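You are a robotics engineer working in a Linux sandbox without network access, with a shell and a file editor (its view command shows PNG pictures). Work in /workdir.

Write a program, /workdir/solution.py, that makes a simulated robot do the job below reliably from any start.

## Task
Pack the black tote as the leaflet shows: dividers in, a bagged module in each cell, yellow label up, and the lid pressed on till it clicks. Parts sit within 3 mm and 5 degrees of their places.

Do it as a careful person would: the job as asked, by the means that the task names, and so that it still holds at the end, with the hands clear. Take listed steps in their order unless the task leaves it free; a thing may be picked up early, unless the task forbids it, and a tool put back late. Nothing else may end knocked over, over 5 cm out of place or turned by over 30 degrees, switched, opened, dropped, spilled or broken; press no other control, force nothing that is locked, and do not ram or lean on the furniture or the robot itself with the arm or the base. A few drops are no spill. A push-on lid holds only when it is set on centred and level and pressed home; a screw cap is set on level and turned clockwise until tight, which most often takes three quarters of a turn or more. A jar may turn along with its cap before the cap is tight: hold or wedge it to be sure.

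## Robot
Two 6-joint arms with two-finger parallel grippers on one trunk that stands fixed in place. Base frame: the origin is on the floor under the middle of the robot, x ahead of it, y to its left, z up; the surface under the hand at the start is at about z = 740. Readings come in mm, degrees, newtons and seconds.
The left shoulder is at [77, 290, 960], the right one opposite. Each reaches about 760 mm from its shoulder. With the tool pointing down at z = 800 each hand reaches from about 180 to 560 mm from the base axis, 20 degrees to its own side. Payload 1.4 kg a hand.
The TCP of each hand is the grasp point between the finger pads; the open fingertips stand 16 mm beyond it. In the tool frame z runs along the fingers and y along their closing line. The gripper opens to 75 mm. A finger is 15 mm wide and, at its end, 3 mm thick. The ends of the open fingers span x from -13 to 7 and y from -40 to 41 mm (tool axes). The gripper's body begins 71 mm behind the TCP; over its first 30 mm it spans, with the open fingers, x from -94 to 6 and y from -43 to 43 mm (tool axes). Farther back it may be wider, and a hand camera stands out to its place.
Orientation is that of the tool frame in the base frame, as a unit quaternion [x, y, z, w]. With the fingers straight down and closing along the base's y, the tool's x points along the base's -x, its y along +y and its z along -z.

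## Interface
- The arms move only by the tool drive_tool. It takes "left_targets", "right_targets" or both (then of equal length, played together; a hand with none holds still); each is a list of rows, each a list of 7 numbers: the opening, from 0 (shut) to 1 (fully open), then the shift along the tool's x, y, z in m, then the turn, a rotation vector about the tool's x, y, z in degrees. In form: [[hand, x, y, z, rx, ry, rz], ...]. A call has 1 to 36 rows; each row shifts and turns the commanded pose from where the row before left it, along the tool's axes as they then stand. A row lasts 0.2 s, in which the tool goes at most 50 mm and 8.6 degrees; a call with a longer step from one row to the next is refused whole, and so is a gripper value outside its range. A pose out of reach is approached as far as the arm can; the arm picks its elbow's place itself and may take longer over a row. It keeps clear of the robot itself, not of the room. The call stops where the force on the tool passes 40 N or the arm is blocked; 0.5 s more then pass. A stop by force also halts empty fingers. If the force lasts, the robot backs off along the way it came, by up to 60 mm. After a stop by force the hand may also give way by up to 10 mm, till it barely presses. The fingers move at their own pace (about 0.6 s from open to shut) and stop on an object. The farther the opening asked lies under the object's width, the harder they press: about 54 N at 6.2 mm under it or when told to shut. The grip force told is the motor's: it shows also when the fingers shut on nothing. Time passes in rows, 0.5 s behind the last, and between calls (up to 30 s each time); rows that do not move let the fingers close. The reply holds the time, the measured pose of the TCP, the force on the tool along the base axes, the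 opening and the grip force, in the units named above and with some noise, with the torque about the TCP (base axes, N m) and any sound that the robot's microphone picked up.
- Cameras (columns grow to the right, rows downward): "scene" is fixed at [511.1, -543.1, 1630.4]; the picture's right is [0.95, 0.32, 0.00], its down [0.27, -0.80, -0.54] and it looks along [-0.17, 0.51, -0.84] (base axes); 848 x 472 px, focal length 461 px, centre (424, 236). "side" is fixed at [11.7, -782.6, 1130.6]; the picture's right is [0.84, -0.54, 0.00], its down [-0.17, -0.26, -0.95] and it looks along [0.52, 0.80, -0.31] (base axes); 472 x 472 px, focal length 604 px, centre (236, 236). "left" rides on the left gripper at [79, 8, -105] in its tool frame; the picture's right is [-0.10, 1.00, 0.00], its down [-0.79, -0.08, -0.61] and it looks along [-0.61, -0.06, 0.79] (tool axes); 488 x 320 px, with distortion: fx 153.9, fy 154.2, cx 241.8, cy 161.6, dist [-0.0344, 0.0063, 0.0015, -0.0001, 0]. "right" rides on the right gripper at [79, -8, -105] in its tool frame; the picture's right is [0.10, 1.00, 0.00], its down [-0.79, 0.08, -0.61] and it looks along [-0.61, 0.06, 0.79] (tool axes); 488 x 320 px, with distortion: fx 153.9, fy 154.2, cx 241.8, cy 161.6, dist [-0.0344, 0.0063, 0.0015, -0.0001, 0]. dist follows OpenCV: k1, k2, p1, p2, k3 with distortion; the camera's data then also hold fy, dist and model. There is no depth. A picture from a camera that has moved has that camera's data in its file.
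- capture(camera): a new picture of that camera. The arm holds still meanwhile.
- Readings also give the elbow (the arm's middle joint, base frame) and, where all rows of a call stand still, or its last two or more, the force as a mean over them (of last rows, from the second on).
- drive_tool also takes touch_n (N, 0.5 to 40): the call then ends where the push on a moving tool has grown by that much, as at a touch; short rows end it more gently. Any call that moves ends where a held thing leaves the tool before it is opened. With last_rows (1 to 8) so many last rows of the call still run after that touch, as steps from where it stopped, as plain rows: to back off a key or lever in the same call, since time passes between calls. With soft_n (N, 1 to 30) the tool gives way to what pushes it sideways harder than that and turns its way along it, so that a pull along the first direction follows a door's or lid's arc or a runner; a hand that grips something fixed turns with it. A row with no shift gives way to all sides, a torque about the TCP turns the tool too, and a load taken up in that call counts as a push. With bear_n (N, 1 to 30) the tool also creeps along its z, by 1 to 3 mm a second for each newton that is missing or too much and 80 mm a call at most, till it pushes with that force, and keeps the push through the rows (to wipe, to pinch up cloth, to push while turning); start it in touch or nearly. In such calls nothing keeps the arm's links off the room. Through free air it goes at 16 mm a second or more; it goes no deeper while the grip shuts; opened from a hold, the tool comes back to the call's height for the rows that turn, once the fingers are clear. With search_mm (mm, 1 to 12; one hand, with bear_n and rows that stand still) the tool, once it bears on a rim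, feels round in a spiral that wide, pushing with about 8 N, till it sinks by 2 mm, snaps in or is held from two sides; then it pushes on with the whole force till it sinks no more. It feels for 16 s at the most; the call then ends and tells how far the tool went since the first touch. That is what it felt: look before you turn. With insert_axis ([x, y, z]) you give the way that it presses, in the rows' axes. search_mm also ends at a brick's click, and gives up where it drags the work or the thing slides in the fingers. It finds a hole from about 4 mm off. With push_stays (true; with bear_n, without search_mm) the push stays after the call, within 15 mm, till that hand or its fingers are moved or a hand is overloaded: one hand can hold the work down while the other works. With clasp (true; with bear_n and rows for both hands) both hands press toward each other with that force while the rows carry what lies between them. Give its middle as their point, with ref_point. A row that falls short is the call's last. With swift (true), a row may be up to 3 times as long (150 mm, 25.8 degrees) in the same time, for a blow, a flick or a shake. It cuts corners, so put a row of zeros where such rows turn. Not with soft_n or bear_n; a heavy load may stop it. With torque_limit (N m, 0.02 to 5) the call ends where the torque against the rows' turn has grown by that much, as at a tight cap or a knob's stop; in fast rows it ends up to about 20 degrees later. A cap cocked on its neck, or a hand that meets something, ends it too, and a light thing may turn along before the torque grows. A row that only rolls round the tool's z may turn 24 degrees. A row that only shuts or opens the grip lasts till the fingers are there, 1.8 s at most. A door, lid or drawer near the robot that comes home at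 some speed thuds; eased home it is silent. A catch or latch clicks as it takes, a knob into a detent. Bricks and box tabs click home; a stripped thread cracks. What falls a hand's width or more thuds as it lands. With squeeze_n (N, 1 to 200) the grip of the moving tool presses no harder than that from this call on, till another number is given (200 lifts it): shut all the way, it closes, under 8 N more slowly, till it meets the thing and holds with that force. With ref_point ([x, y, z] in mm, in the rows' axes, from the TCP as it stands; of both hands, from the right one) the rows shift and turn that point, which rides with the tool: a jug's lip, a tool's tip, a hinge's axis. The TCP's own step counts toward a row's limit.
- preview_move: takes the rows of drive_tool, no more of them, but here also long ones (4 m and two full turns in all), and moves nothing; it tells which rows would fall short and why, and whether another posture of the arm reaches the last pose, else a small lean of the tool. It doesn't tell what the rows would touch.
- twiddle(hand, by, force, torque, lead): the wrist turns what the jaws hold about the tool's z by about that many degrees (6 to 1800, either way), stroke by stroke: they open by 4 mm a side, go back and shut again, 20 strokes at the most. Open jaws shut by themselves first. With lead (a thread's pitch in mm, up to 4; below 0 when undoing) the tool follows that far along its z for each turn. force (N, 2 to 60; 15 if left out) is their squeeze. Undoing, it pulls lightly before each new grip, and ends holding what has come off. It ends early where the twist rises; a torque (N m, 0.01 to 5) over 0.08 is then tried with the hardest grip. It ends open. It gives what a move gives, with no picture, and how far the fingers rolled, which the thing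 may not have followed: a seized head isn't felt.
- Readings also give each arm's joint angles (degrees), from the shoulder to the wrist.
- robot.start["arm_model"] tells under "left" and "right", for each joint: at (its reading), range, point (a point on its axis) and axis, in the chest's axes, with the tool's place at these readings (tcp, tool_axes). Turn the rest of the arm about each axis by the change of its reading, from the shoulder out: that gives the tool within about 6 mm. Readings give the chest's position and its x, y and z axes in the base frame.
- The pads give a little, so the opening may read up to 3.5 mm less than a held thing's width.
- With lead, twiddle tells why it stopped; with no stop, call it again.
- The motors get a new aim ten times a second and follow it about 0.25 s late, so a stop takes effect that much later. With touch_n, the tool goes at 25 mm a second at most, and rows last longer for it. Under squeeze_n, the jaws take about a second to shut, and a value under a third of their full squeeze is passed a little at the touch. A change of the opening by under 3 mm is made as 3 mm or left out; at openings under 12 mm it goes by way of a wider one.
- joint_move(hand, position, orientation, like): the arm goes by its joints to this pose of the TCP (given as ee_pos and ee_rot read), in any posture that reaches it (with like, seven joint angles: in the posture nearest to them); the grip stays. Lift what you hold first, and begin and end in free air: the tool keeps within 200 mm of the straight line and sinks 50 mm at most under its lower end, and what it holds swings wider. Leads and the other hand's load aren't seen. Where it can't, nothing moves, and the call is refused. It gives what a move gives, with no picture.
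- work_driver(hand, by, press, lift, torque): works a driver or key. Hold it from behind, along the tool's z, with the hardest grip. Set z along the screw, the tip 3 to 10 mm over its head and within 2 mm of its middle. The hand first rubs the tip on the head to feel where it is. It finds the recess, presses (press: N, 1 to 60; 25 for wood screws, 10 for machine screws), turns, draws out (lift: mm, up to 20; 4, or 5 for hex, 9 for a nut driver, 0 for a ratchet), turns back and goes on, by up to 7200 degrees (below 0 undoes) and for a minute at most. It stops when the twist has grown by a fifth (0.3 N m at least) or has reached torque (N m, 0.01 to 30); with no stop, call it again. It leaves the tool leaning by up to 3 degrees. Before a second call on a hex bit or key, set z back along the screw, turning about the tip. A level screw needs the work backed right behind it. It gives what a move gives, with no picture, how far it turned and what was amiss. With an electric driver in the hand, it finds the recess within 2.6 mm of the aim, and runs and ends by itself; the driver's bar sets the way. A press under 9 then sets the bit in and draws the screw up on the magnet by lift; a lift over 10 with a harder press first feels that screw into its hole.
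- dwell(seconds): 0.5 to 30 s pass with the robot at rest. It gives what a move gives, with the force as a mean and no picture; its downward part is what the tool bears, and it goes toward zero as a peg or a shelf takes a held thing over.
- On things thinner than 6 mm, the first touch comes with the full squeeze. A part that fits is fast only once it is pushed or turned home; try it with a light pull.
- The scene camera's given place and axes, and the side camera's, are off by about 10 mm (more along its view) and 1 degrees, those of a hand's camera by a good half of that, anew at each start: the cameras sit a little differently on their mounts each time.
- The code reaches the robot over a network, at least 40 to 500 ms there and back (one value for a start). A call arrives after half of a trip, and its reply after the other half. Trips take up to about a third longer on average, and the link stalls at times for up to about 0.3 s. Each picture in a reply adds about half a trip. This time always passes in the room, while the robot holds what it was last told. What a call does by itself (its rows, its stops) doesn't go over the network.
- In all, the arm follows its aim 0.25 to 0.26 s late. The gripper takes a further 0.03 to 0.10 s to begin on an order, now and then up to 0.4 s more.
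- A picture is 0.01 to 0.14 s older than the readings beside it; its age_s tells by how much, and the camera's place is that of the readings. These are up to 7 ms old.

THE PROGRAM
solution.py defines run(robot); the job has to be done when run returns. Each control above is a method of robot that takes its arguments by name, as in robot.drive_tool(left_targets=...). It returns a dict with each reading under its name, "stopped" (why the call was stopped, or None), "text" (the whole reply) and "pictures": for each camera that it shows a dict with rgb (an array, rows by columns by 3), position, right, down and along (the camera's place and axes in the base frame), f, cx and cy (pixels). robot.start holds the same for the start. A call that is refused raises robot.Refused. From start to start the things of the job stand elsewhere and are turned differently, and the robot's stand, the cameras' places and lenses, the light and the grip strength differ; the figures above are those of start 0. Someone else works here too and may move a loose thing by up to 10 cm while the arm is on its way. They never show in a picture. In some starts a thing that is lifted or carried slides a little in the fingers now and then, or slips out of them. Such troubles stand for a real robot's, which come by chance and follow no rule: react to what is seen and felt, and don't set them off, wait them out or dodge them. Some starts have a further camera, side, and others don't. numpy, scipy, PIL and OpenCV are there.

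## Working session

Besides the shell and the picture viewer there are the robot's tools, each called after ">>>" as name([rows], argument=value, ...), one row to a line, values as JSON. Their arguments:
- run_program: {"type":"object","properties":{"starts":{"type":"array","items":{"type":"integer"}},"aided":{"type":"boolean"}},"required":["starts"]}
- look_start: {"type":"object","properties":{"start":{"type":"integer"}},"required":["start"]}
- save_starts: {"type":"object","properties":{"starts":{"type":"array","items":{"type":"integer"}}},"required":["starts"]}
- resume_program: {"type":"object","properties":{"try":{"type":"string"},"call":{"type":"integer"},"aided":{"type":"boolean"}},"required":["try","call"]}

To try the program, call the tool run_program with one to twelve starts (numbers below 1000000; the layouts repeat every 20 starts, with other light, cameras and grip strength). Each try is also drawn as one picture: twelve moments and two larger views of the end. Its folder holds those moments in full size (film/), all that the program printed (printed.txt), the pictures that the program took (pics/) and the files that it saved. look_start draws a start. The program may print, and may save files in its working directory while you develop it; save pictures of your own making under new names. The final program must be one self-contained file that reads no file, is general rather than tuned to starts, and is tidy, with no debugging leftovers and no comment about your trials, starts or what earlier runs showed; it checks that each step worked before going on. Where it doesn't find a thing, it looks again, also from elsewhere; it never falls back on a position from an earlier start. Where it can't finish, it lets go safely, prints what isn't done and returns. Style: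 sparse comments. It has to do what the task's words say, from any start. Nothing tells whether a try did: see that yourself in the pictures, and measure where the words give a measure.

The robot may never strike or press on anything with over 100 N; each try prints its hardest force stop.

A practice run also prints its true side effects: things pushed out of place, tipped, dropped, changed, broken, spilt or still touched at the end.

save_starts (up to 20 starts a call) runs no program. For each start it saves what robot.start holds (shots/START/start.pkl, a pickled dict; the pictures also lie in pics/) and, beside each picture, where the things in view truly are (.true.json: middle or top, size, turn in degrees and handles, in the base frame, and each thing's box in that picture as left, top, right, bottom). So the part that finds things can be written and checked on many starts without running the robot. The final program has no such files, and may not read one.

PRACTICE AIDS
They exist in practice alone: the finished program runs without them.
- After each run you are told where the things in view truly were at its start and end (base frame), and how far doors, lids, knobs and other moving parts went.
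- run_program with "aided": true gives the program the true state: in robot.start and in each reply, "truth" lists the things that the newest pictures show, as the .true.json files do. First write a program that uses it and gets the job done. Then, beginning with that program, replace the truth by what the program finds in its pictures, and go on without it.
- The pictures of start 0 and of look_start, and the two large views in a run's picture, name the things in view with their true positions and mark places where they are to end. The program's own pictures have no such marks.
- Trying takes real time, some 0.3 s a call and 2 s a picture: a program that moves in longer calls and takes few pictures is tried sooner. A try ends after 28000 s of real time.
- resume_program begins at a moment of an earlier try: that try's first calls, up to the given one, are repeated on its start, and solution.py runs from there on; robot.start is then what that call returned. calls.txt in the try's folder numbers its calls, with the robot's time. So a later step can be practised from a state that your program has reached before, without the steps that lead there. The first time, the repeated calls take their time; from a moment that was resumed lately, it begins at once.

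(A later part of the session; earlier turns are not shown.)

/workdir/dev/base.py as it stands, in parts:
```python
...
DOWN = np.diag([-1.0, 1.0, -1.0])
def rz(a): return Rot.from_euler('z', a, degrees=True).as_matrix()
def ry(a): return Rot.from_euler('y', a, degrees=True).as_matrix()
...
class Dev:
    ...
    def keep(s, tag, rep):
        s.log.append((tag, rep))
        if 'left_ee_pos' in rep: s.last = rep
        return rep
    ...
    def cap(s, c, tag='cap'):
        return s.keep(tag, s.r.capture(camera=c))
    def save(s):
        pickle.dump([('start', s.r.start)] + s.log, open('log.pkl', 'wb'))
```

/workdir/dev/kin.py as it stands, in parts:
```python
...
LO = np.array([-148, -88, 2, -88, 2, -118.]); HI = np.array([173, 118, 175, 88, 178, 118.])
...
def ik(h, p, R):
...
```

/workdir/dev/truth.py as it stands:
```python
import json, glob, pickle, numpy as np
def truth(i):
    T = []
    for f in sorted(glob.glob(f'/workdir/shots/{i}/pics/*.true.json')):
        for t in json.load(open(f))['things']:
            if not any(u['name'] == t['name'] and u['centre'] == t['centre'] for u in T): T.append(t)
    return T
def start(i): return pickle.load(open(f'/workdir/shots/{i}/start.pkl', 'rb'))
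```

```bash
cd /workdir
cat dev/base.py dev/kin.py > solution.py; cat >> solution.py <<'EOF'

def run(robot):
    d = Dev(robot)
    def go(h, p, R, o=None, cap=True):
        q, sl = ik(h, np.array(p, float), R)
        if (q < LO).any() or (q > HI).any() or sl < 1:
            print('skip', p, q.round(0), sl); return
        d.go(h, p, R, o=o, frm='cmd')
        if cap: d.cap(h)
    go('left', [300, 250, 950], DOWN)
    go('right', [330, -200, 950], DOWN)
    go('right', [430, -120, 880], DOWN)
    go('right', [470, -120, 850], DOWN)
    go('right', [480, -120, 835], ry(15) @ DOWN)
    go('right', [520, -120, 835], ry(-15) @ DOWN)
    go('right', [500, -120, 830], ry(-30) @ DOWN)
    go('right', [430, -120, 880], rz(45) @ DOWN)
    go('right', [430, -120, 870], rz(90) @ DOWN, o=0)
    for k in range(8):
        rep = d.keep('small', robot.drive_tool(right_targets=[[0, 0, 0.001, 0, 0, 0, 0]]))
        print(rep['right_ee_pos'], rep['right_ee_rot'], rep['right_joint angles'], rep['right_force'])
    d.cap('right')
    for k in range(8):
        rep = d.keep('small', robot.drive_tool(right_targets=[[0, 0, -0.001, 0, 0, 0, 0]]))
        print(rep['right_ee_pos'], rep['right_ee_rot'], rep['right_joint angles'], rep['right_force'])
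    d.cap('right')
    go('right', [430, -100, 840], rz(90) @ DOWN, o=0.3)
    go('right', [430, -60, 830], rz(90) @ DOWN)
    go('right', [430, -60, 830], rz(90) @ ry(-25) @ DOWN)
    go('right', [430, -20, 830], rz(90) @ ry(-25) @ DOWN, o=1)
    go('right', [430, -120, 870], rz(90) @ ry(-25) @ DOWN)
    go('right', [400, -120, 870], rz(90) @ ry(-15) @ DOWN)
    go('right', [460, -120, 870], rz(90) @ ry(-15) @ DOWN)
    go('right', [260, -150, 850], rz(90) @ DOWN)
    go('right', [350, -360, 870], rz(106) @ DOWN)
    go('right', [350, -400, 840], rz(106) @ DOWN)
    go('right', [380, -400, 850], rz(16) @ DOWN)
    go('left', [376, 182, 880], rz(-10) @ DOWN)
    go('left', [376, 182, 830], rz(-10) @ ry(-30) @ DOWN)
    go('left', [360, 182, 825], rz(-10) @ ry(-35) @ DOWN)
    go('left', [376, 182, 850], rz(-55) @ DOWN)
    go('left', [360, 184, 850], rz(-100) @ DOWN, o=0.4)
    go('left', [360, 184, 825], rz(-100) @ DOWN, o=0.4)
    d.cap('scene'); d.cap('side')
    d.save()
EOF
```

```text
(no output)
```

>>> run_program(starts=[1])

```text
start 1: the program ran to its end; ended at 73 s after 70 calls; force stops 0; side effects: none; picture: runs/004_start1/film.png
truly, at the start (base frame, mm): short divider middle [321.0, 191.0, 772.0], turned -100.0 degrees; long divider middle [360.0, 184.0, 772.0], turned -100.0 degrees; long divider middle [395.0, 178.0, 772.0], turned -100.0 degrees; long divider middle [431.0, 172.0, 772.0], turned -100.0 degrees; bagged module middle [262.0, -396.0, 774.0], turned -74.0 degrees; bagged module middle [314.0, -381.0, 774.0], turned -74.0 degrees; bagged module middle [366.0, -366.0, 774.0], turned -74.0 degrees; bagged module middle [418.0, -350.0, 774.0], turned -74.0 degrees; bagged module middle [292.0, -496.0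, 774.0], turned -74.0 degrees; bagged module middle [344.0, -481.0, 774.0], turned -74.0 degrees; bagged module middle [395.0, -465.0, 774.0], turned -74.0 degrees; bagged module middle [447.0, -450.0, 774.0], turned -74.0 degrees; blue lid middle [243.0, -150.0, 758.0], turned -90.0 degrees; bag holder middle [355.0, -423.0, 747.0], turned -74.0 degrees; black tote middle [430.0, -120.0, 777.0], turned -90.0 degrees; divider holder middle [376.0, 182.0, 751.0], turned -100.0 degrees
truly, at the end (base frame, mm): short divider middle [321.0, 191.0, 772.0], turned -100.0 degrees; long divider middle [360.0, 184.0, 772.0], turned -100.0 degrees; long divider middle [395.0, 178.0, 772.0], turned -100.0 degrees; long divider middle [431.0, 172.0, 772.0], turned -100.0 degrees; bagged module middle [262.0, -396.0, 774.0], turned -74.0 degrees; bagged module middle [314.0, -381.0, 774.0], turned -74.0 degrees; bagged module middle [366.0, -366.0, 774.0], turned -74.0 degrees; bagged module middle [418.0, -350.0, 774.0], turned -74.0 degrees; bagged module middle [292.0, -496.0, 774.0], turned -74.0 degrees; bagged module middle [344.0, -481.0, 774.0], turned -74.0 degrees; bagged module middle [395.0, -465.0, 774.0], turned -74.0 degrees; bagged module middle [447.0, -450.0, 774.0], turned -74.0 degrees; blue lid middle [243.0, -150.0, 758.0], turned -90.0 degrees; divider holder middle [376.0, 182.0, 751.0], turned -100.0 degrees; bag holder middle [355.0, -423.0, 747.0], turned -74.0 degrees; black tote middle [429.0, -120.0, 777.0], turned -90.0 degrees
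25.9, -121.3, 870.0] [-0.705, 0.709, 0.0, 0.0] [31.3, 38.1, 0.0, 78.8, 63.1, 90.0, -58.4] [-4.8, -2.4, -0.5]
[426.3, -119.9, 870.3] [-0.706, 0.708, -0.001, 0.001] [31.5, 38.3, 0.0, 78.5, 63.2, 90.0, -58.3] [-2.4, -2.2, -0.6]
[427.1, -119.9, 870.4] [-0.706, 0.708, -0.001, 0.002] [31.4, 38.3, 0.0, 78.4, 63.2, 90.0, -58.4] [-1.9, -1.2, 0.0]
[428.0, -119.6, 870.4] [-0.706, 0.708, -0.001, 0.001] [31.4, 38.6, 0.0, 77.9, 63.4, 90.0, -58.4] [-4.0, -1.6, 0.2]
[428.8, -119.3, 870.8] [-0.706, 0.708, -0.001, 0.002] [31.4, 38.7, 0.0, 77.7, 63.4, 90.0, -58.4] [-2.1, -0.7, -0.3]
go right rows 1 err [-1.4 -1.   2.1] [ 0.08 -0.24 -0.16] F [-0.5, -1.7, -0.9] gap 22.0 stop None [] t 37.4 real 1.1
go right rows 1 err [-1.5 -1.1  0.5] [ 0.16 -0.16  0.16] F [-3.1, -2.2, 0.0] gap 22.0 stop None [] t 38.9 real 0.8
go right rows 4 err [-0.8  0.9 -2.8] [-0.66  0.23 -0.28] F [1.7, 0.9, -0.2] gap 22.0 stop None [] t 41.0 real 1.1
go right rows 1 err [ 1.7 -1.2  2.5] [ 0.4  -0.43  0.07] F [-2.3, -0.7, 0.6] gap 75.0 stop None [] t 43.0 real 1.2
go right rows 3 err [ 1.6  1.7 -1.2] [-0.19  0.    0.  ] F [2.2, 0.2, -1.3] gap 75.0 stop None [] t 45.0 real 1.2
go right rows 2 err [ 1.5  0.9 -1.1] [ 0.19  0.1  -0.15] F [1.6, 0.6, 0.6] gap 75.0 stop None [] t 46.8 real 0.8
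go right rows 2 err [-2.4  1.3  0.7] [-0.06 -0.29 -0.28] F [-3.5, -1.6, -0.1] gap 75.0 stop None [] t 48.5 real 0.8
go right rows 5 err [-0.4 -0.2 -0.9] [ 0.    0.16 -0.08] F [2.2, 0.8, 0.1] gap 75.0 stop None [] t 50.9 real 1.3
go right rows 6 err [-0.4  0.8 -1. ] [-0.12 -0.34 -0.06] F [-1.0, 0.3, 1.6] gap 75.0 stop None [] t 53.4 real 1.3
go right rows 2 err [1.9 0.8 1.7] [-0.28 -0.37  0.1 ] F [-0.3, 0.5, 1.1] gap 75.0 stop None [] t 55.0 real 0.9
go right rows 12 err [ 0.2  1.2 -0.1] [-0.1  -0.13  0.44] F [1.6, -0.5, -0.1] gap 75.0 stop None [] t 58.9 real 2.1
go left rows 3 err [-0.4  1.3  2.9] [-0.03 -0.34  0.6 ] F [0.0, 0.1, 0.7] gap 75.0 stop None [] t 60.9 real 1.0
go left rows 4 err [ 0.4  0.2 -0.9] [0.07 0.47 0.15] F [1.3, -0.3, 0.9] gap 75.0 stop None [] t 63.0 real 1.0
go left rows 1 err [ 0.   0.9 -0.5] [-0.08  0.57  0.1 ] F [2.3, -1.6, 0.6] gap 75.0 stop None [] t 64.5 real 0.7
go left rows 8 err [-0.7  0.1  1.1] [-0.47 -0.4   0.33] F [0.6, -0.6, -0.7] gap 75.0 stop None [] t 67.4 real 1.5
go left rows 6 err [-0.6  1.5 -0.4] [-0.05  0.41  0.51] F [3.3, -1.6, 0.4] gap 30.4 stop None [] t 69.9 real 1.3
go left rows 1 err [0.8 0.3 2.8] [-0.18 -0.15  0.1 ] F [-0.8, 0.3, 1.2] gap 30.4 stop None [] t 71.5 real 0.7
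```

```bash
cd /workdir; head -28 runs/004_start1/printed.txt | cut -c1-150; cat > dev/view.py <<'EOF'
import pickle, cv2, numpy as np, sys
def pics(run):
    L = pickle.load(open(f'/workdir/runs/{run}/log.pkl', 'rb')); out = []; last = None
    for t, r in L:
        if 'left_ee_pos' in r: last = r
        if t != 'start':
            for c, p in r.get('pictures', {}).items(): out.append((c, p, last))
    return out
def sheet(ims, cols, path, labels=None, scale=1):
    ims = [cv2.resize(np.ascontiguousarray(i), None, fx=scale, fy=scale, interpolation=cv2.INTER_CUBIC) for i in ims]
    H = max(i.shape[0] for i in ims); W = max(i.shape[1] for i in ims)
    S = np.zeros((H * -(-len(ims) // cols), W * cols, 3), np.uint8)
    for k, i in enumerate(ims):
        i = np.ascontiguousarray(i[:, :, ::-1]); cv2.putText(i, str(labels[k] if labels else k), (4, 16), 0, 0.5, (0, 0, 255), 1)
        S[k // cols * H:k // cols * H + i.shape[0], k % cols * W:k % cols * W + i.shape[1]] = i
    cv2.imwrite(path, S)
def gam(im, g=0.6): return (255 * (im / 255.) ** g).astype(np.uint8)
EOF
python3 -c "
import sys; sys.path.insert(0,'dev')
from view import *
P=pics('004_start1')
sheet([p['rgb'][:240,60:430] for c,p,l in P if c in('left','right')],5,'tmp/z.png')
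"
```

```text
go left rows 6 err [ 0.  -1.8  1.4] [0.23 0.11 0.  ] F [3.6, -1.1, 1.8] gap 75.0 stop None [] t 1.9 real 1.1
go right rows 8 err [-1.3 -1.1  0.6] [ 0.34 -0.23 -0.11] F [-4.0, -0.3, -1.2] gap 75.0 stop None [] t 4.9 real 1.5
go right rows 4 err [-0.5  0.   0.5] [ 0.46 -0.11  0.11] F [-4.6, -3.0, -0.7] gap 75.0 stop None [] t 7.1 real 1.0
go right rows 2 err [-0.8  2.8  1.5] [ 0.46 -0.23  0.  ] F [-5.8, -1.8, -0.5] gap 75.0 stop None [] t 8.7 real 0.7
skip [480, -120, 835] [ 20.  80.  14. 101.  85.  19.] -27.05064413665127
go right rows 2 err [-1.9  2.4 -2.5] [0.08 0.64 0.24] F [6.2, 1.7, 0.6] gap 75.0 stop None [] t 10.5 real 0.9
go right rows 2 err [ 0.7 -1.4 -1.8] [0.11 0.45 0.03] F [3.8, 1.4, -1.5] gap 75.0 stop None [] t 12.3 real 0.8
go right rows 7 err [-0.1 -1.9  1.7] [ 0.03 -0.36 -0.59] F [-5.5, -2.9, -1.6] gap 75.0 stop None [] t 15.0 real 1.5
go right rows 6 err [-0.4 -0.9 -2.4] [-0.32  0.49 -0.49] F [4.9, 3.2, -0.4] gap 0.0 stop None [] t 17.6 real 1.3
[428.6, -120.9, 867.4] [-0.704, 0.71, 0.001, -0.004] [31.1, 39.4, 0.0, 77.4, 63.8, 90.0, -58.4] [1.4, 0.6, -0.2]
[428.1, -121.3, 868.1] [-0.705, 0.709, 0.001, -0.003] [31.2, 39.0, 0.0, 77.7, 63.6, 90.0, -58.4] [5.2, 2.8, 0.2]
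[426.7, -121.2, 867.9] [-0.705, 0.709, 0.001, -0.003] [31.3, 38.8, 0.0, 78.2, 63.4, 90.0, -58.4] [1.6, 1.1, -0.1]
[425.9, -121.1, 868.0] [-0.705, 0.709, 0.001, -0.004] [31.3, 38.7, 0.0, 78.3, 63.4, 90.0, -58.4] [1.2, 1.4, 0.2]
[425.1, -121.4, 868.2] [-0.705, 0.709, 0.001, -0.004] [31.4, 38.5, 0.0, 78.6, 63.4, 90.0, -58.4] [4.0, 2.5, -0.2]
[423.6, -121.1, 868.2] [-0.706, 0.708, 0.001, -0.004] [31.5, 38.3, 0.0, 79.0, 63.2, 90.0, -58.4] [1.2, 0.4, 0.2]
[423.1, -121.3, 868.2] [-0.706, 0.708, 0.001, -0.004] [31.5, 38.2, 0.0, 79.2, 63.1, 90.0, -58.4] [1.1, 0.9, -0.3]
[422.0, -120.9, 868.2] [-0.706, 0.708, 0.001, -0.004] [31.6, 37.9, 0.0, 79.6, 62.9, 90.0, -58.3] [2.0, 1.0, -0.4]
[422.0, -121.3, 868.1] [-0.706, 0.708, 0.001, -0.004] [31.6, 37.9, 0.0, 79.6, 63.0, 90.0, -58.3] [-1.3, -0.5, -0.7]
[422.3, -121.1, 868.4] [-0.706, 0.708, 0.001, -0.004] [31.6, 37.9, 0.0, 79.5, 63.0, 90.0, -58.3] [-0.5, -0.3, -0.4]
[423.7, -120.7, 869.3] [-0.706, 0.708, 0.0, -0.001] [31.5, 38.0, 0.0, 79.2, 63.0, 90.0, -58.3] [-1.2, -1.0, 0.6]
[425.9, -121.3, 870.0] [-0.705, 0.709, 0.0, 0.0] [31.3, 38.1, 0.0, 78.8, 63.1, 90.0, -58.4] [-4.8, -2.4, -0.5]
[426.3, -119.9, 870.3] [-0.706, 0.708, -0.001, 0.001] [31.5, 38.3, 0.0, 78.5, 63.2, 90.0, -58.3] [-2.4, -2.2, -0.6]
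[427.1, -119.9, 870.4] [-0.706, 0.708, -0.001, 0.002] [31.4, 38.3, 0.0, 78.4, 63.2, 90.0, -58.4] [-1.9, -1.2, 0.0]
[428.0, -119.6, 870.4] [-0.706, 0.708, -0.001, 0.001] [31.4, 38.6, 0.0, 77.9, 63.4, 90.0, -58.4] [-4.0, -1.6, 0.2]
[428.8, -119.3, 870.8] [-0.706, 0.708, -0.001, 0.002] [31.4, 38.7, 0.0, 77.7, 63.4, 90.0, -58.4] [-2.1, -0.7, -0.3]
go right rows 1 err [-1.4 -1.   2.1] [ 0.08 -0.24 -0.16] F [-0.5, -1.7, -0.9] gap 22.0 stop None [] t 37.4 real 1.1
go right rows 1 err [-1.5 -1.1  0.5] [ 0.16 -0.16  0.16] F [-3.1, -2.2, 0.0] gap 22.0 stop None [] t 38.9 real 0.8
go right rows 4 err [-0.8  0.9 -2.8] [-0.66  0.23 -0.28] F [1.7, 0.9, -0.2] gap 22.0 stop None [] t 41.0 real 1.1
```

View /workdir/tmp/z.png

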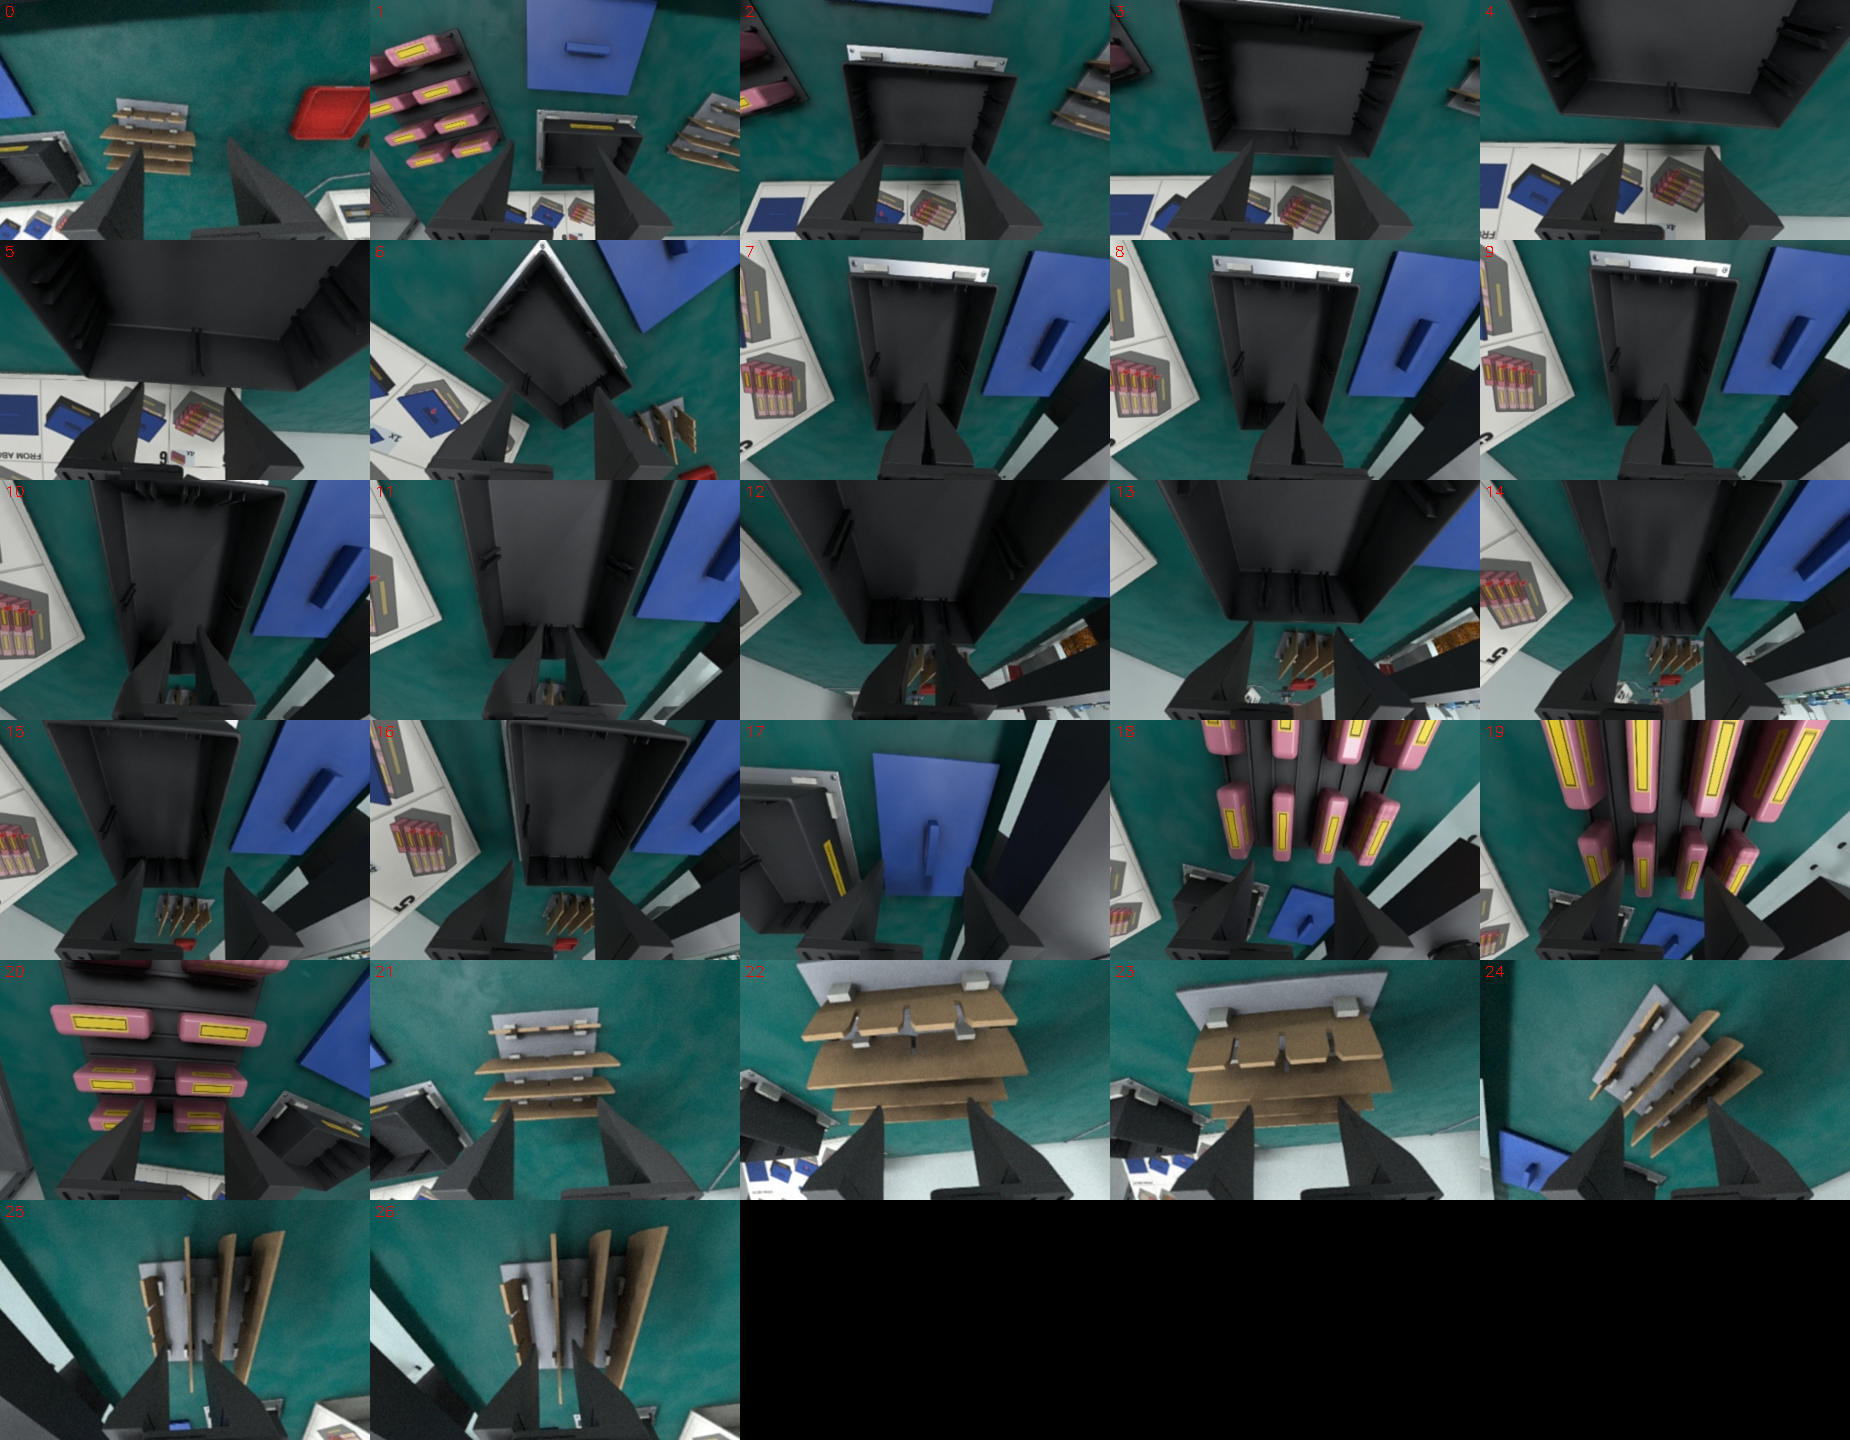

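```bash
cd /workdir; python3 -c "
import sys; sys.path.insert(0,'dev')
from view import *
P=pics('004_start1')
def st(im): return np.clip(im.astype(float)*3.0,0,255).astype(np.uint8)
sheet([st(P[3][1]['rgb'][:160,110:390]),st(P[5][1]['rgb'][:160,130:410]),st(P[13][1]['rgb'][:160,130:410]),st(P[10][1]['rgb'][:160,110:390]),P[22][1]['rgb'][:160,100:380],P[23][1]['rgb'][:160,100:380]],2,'tmp/z.png',scale=3.4)
"
```

```text
(no output)
```

View /workdir/tmp/z.png

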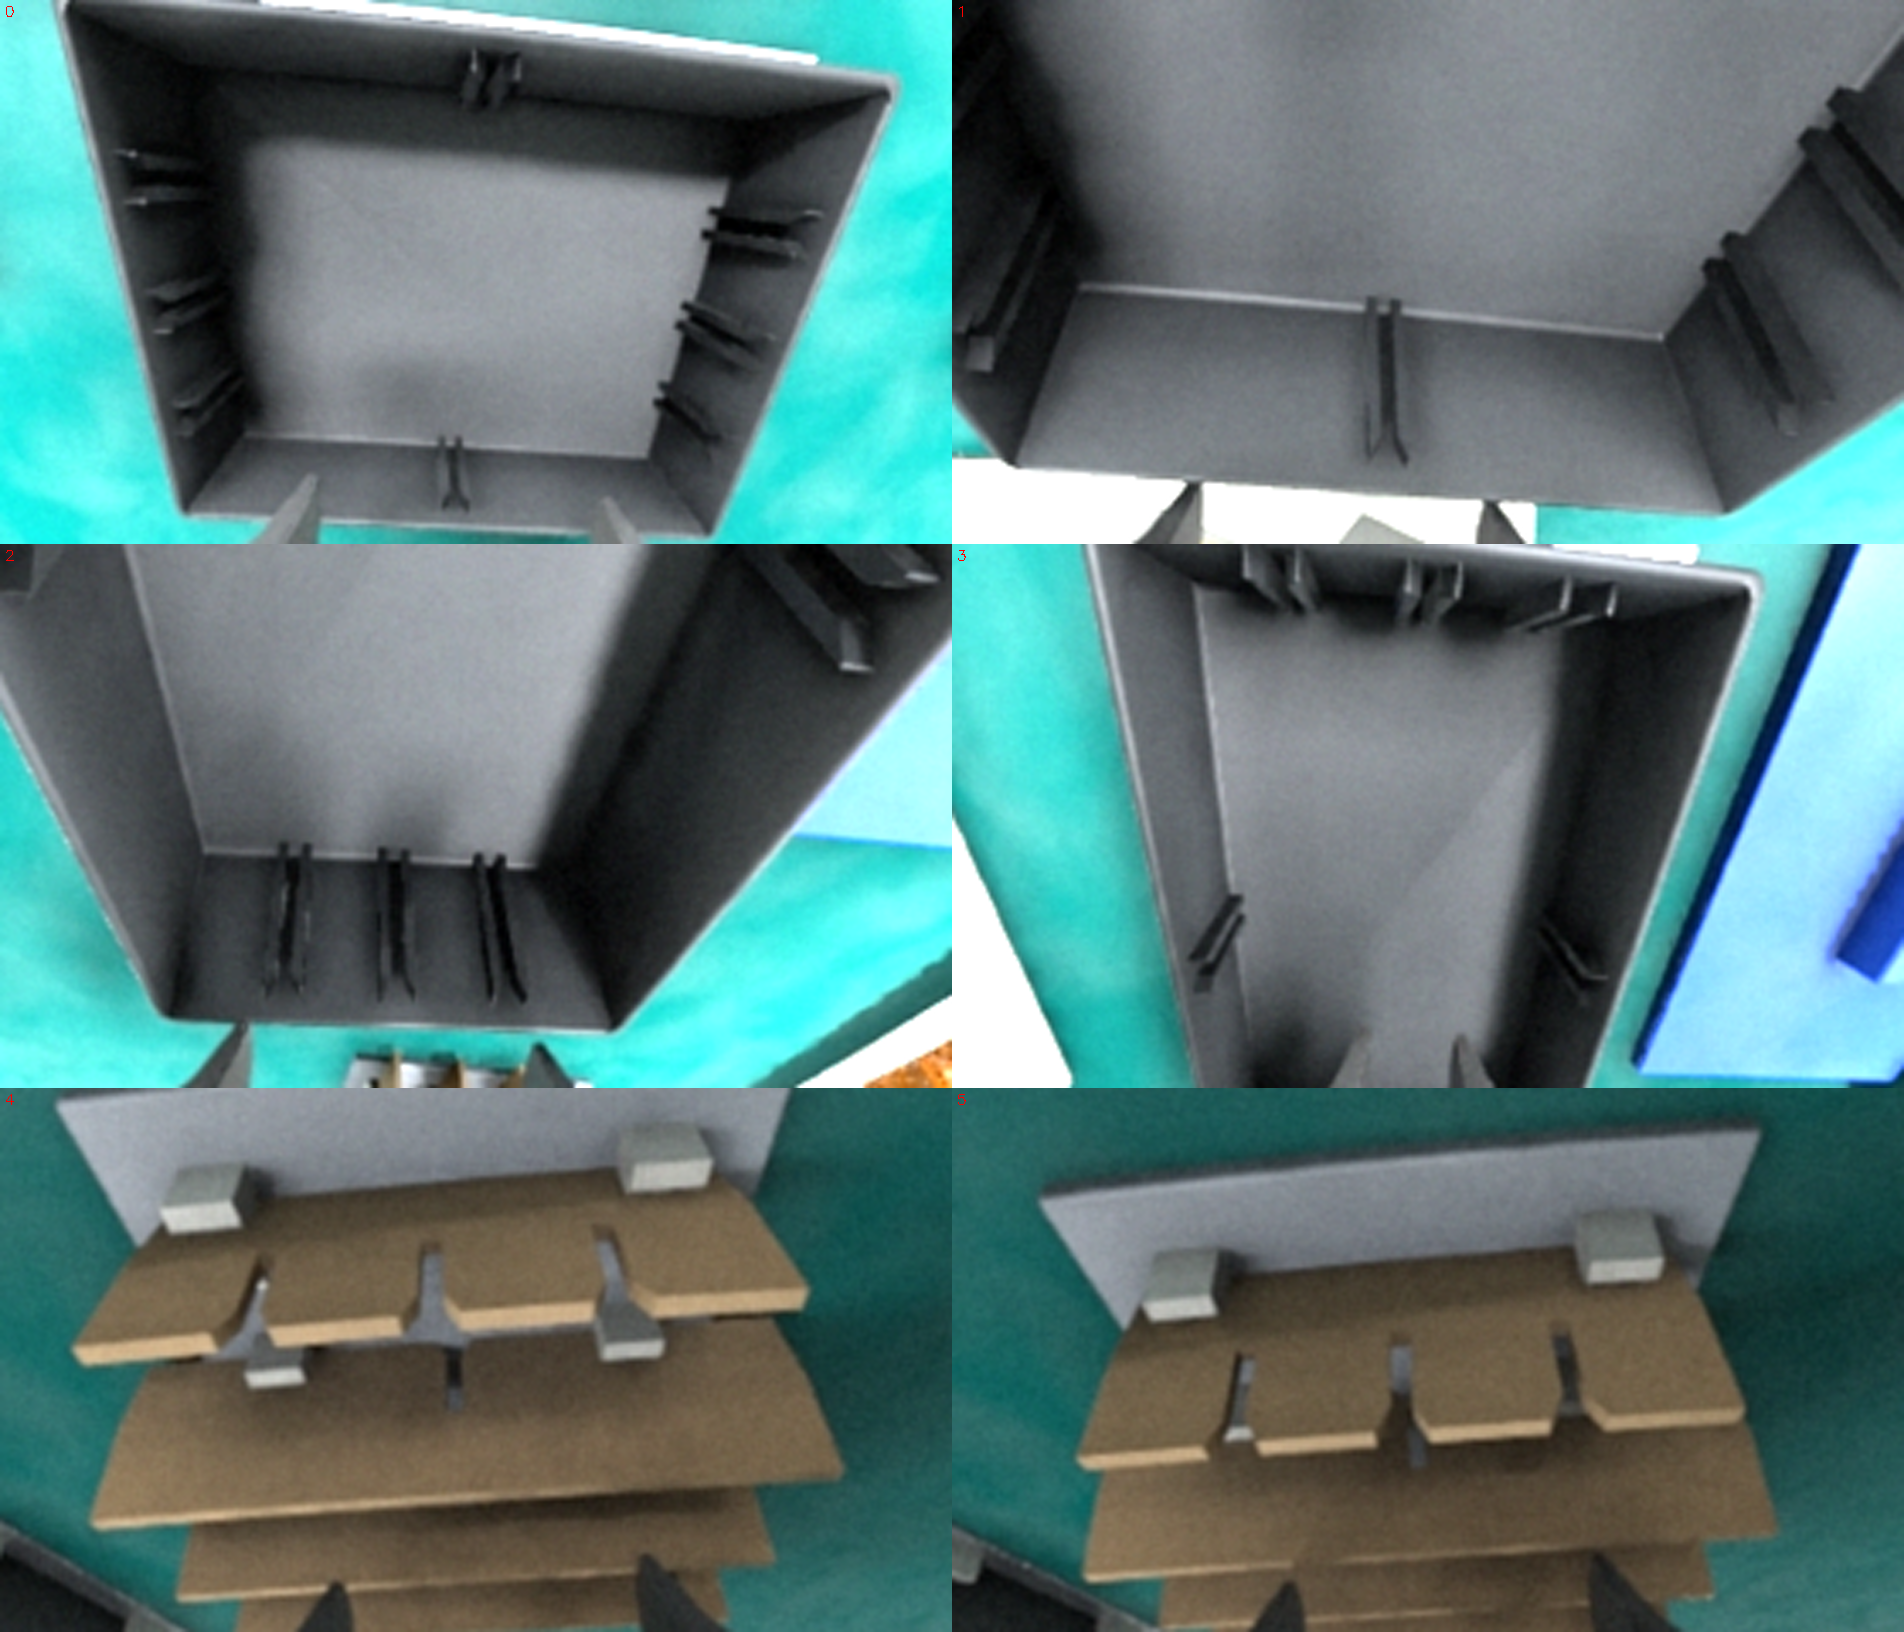

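```bash
cd /workdir; python3 -c "
import sys; sys.path.insert(0,'dev')
from view import *; from truth import *
ims=[];lab=[]
for i in range(20):
    s=start(i)
    for c in ('left','right'):
        im=s['pictures'][c]['rgb']
        ims.append(im[:260,40:420]); lab.append(f'{i}{c[0]}')
        body=np.median(im[295:318,215:280].reshape(-1,3),0)
        f=im.astype(int); g=(f[...,1]>1.6*f[...,0])&(f[...,1]>f[...,2])
        print(i,c[0],body,np.median(im[g],0), round(float(np.std(np.diff(im[295:318,215:280,1].astype(float),axis=1))),1),end=' | ')
    print()
sheet(ims,8,'tmp/z.png',lab,scale=0.65)
"
```

```text
0 l [48. 50. 53.] [24. 77. 76.] 1.3 | 0 r [84. 81. 81.] [ 53. 117. 113.] 6.3 | 
1 l [64. 67. 68.] [28. 92. 89.] 3.2 | 1 r [42. 43. 44.] [23. 70. 67.] 0.9 | 
2 l [49. 51. 49.] [32. 86. 80.] 2.4 | 2 r [64. 63. 60.] [37. 89. 83.] 1.0 | 
3 l [61. 65. 64.] [ 37. 104.  98.] 2.2 | 3 r [49. 51. 51.] [38. 92. 88.] 1.6 | 
4 l [54. 56. 55.] [31. 89. 83.] 0.9 | 4 r [54. 55. 54.] [37. 96. 91.] 1.5 | 
5 l [56. 57. 56.] [26. 79. 73.] 3.0 | 5 r [45. 46. 48.] [25. 79. 76.] 2.3 | 
6 l [48. 45. 42.] [32. 84. 74.] 2.9 | 6 r [46. 50. 48.] [29. 84. 79.] 1.7 | 
7 l [63. 63. 60.] [ 44. 119. 108.] 1.4 | 7 r [34. 36. 33.] [37. 93. 84.] 1.6 | 
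8 l [49. 54. 55.] [33. 98. 96.] 1.3 | 8 r [37. 41. 42.] [28. 81. 79.] 2.5 | 
9 l [50. 53. 54.] [30. 89. 86.] 1.8 | 9 r [29. 32. 32.] [22. 73. 71.] 1.5 | 
10 l [60. 61. 61.] [ 40. 103.  98.] 1.0 | 10 r [65. 66. 65.] [ 46. 113. 106.] 8.5 | 
11 l [66. 63. 58.] [39. 98. 85.] 2.6 | 11 r [55. 54. 50.] [35. 89. 79.] 1.6 | 
12 l [65. 67. 64.] [ 38. 101.  92.] 1.5 | 12 r [57. 61. 59.] [29. 86. 79.] 0.9 | 
13 l [61. 63. 63.] [ 46. 120. 113.] 3.1 | 13 r [41. 47. 49.] [26. 81. 80.] 0.9 | 
14 l [55. 58. 59.] [33. 93. 89.] 2.1 | 14 r [62. 66. 66.] [33. 95. 91.] 2.7 | 
15 l [55. 57. 55.] [28. 82. 77.] 0.9 | 15 r [54. 53. 50.] [26. 72. 66.] 2.3 | 
16 l [55. 59. 56.] [ 35. 104.  94.] 1.5 | 16 r [74. 74. 68.] [ 53. 131. 115.] 3.5 | 
17 l [44. 49. 49.] [30. 93. 88.] 1.2 | 17 r [61. 65. 66.] [ 40. 112. 109.] 5.1 | 
18 l [39. 37. 34.] [35. 87. 77.] 2.2 | 18 r [46. 44. 41.] [39. 86. 77.] 1.2 | 
19 l [48. 54. 55.] [34. 94. 91.] 0.8 | 19 r [51. 52. 51.] [36. 84. 79.] 1.4 | 
```

View /workdir/tmp/z.png

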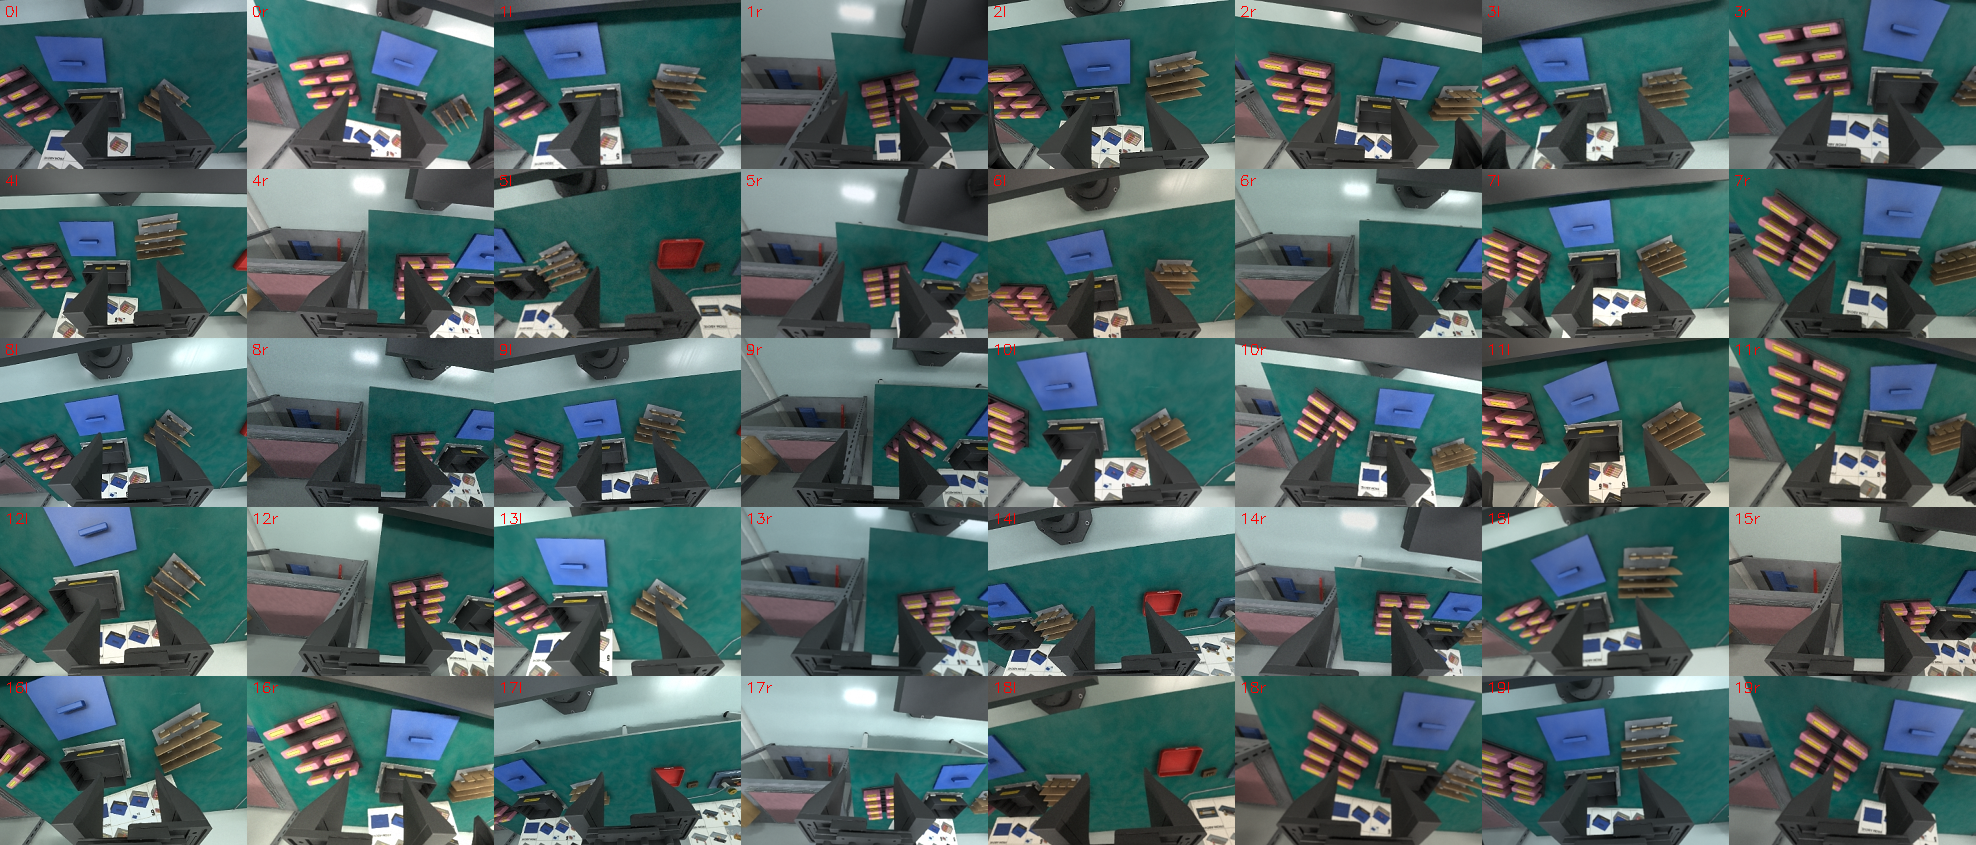

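```bash
cd /workdir; python3 -c "
import sys; sys.path.insert(0,'dev')
from view import *; from truth import *
P=pics('004_start1')
def st(im,k=2.2): return np.clip(im.astype(float)*k,0,255).astype(np.uint8)
a=cv2.resize(st(P[0][1]['rgb'][120:320,90:410]),None,fx=3,fy=3,interpolation=cv2.INTER_CUBIC)
b=cv2.resize(st(P[7][1]['rgb'][120:320,90:410],2.6),None,fx=3,fy=3,interpolation=cv2.INTER_CUBIC)
c=cv2.resize(st(start(1)['pictures']['side']['rgb'][0:320,60:400]),None,fx=2.6,fy=2.6,interpolation=cv2.INTER_CUBIC)
d=cv2.resize(st(start(10)['pictures']['side']['rgb'][0:220,140:470]),None,fx=2.9,fy=2.9,interpolation=cv2.INTER_CUBIC)
sheet([a,b,c[:700],d],2,'tmp/z.png')
"
```

```text
(no output)
```

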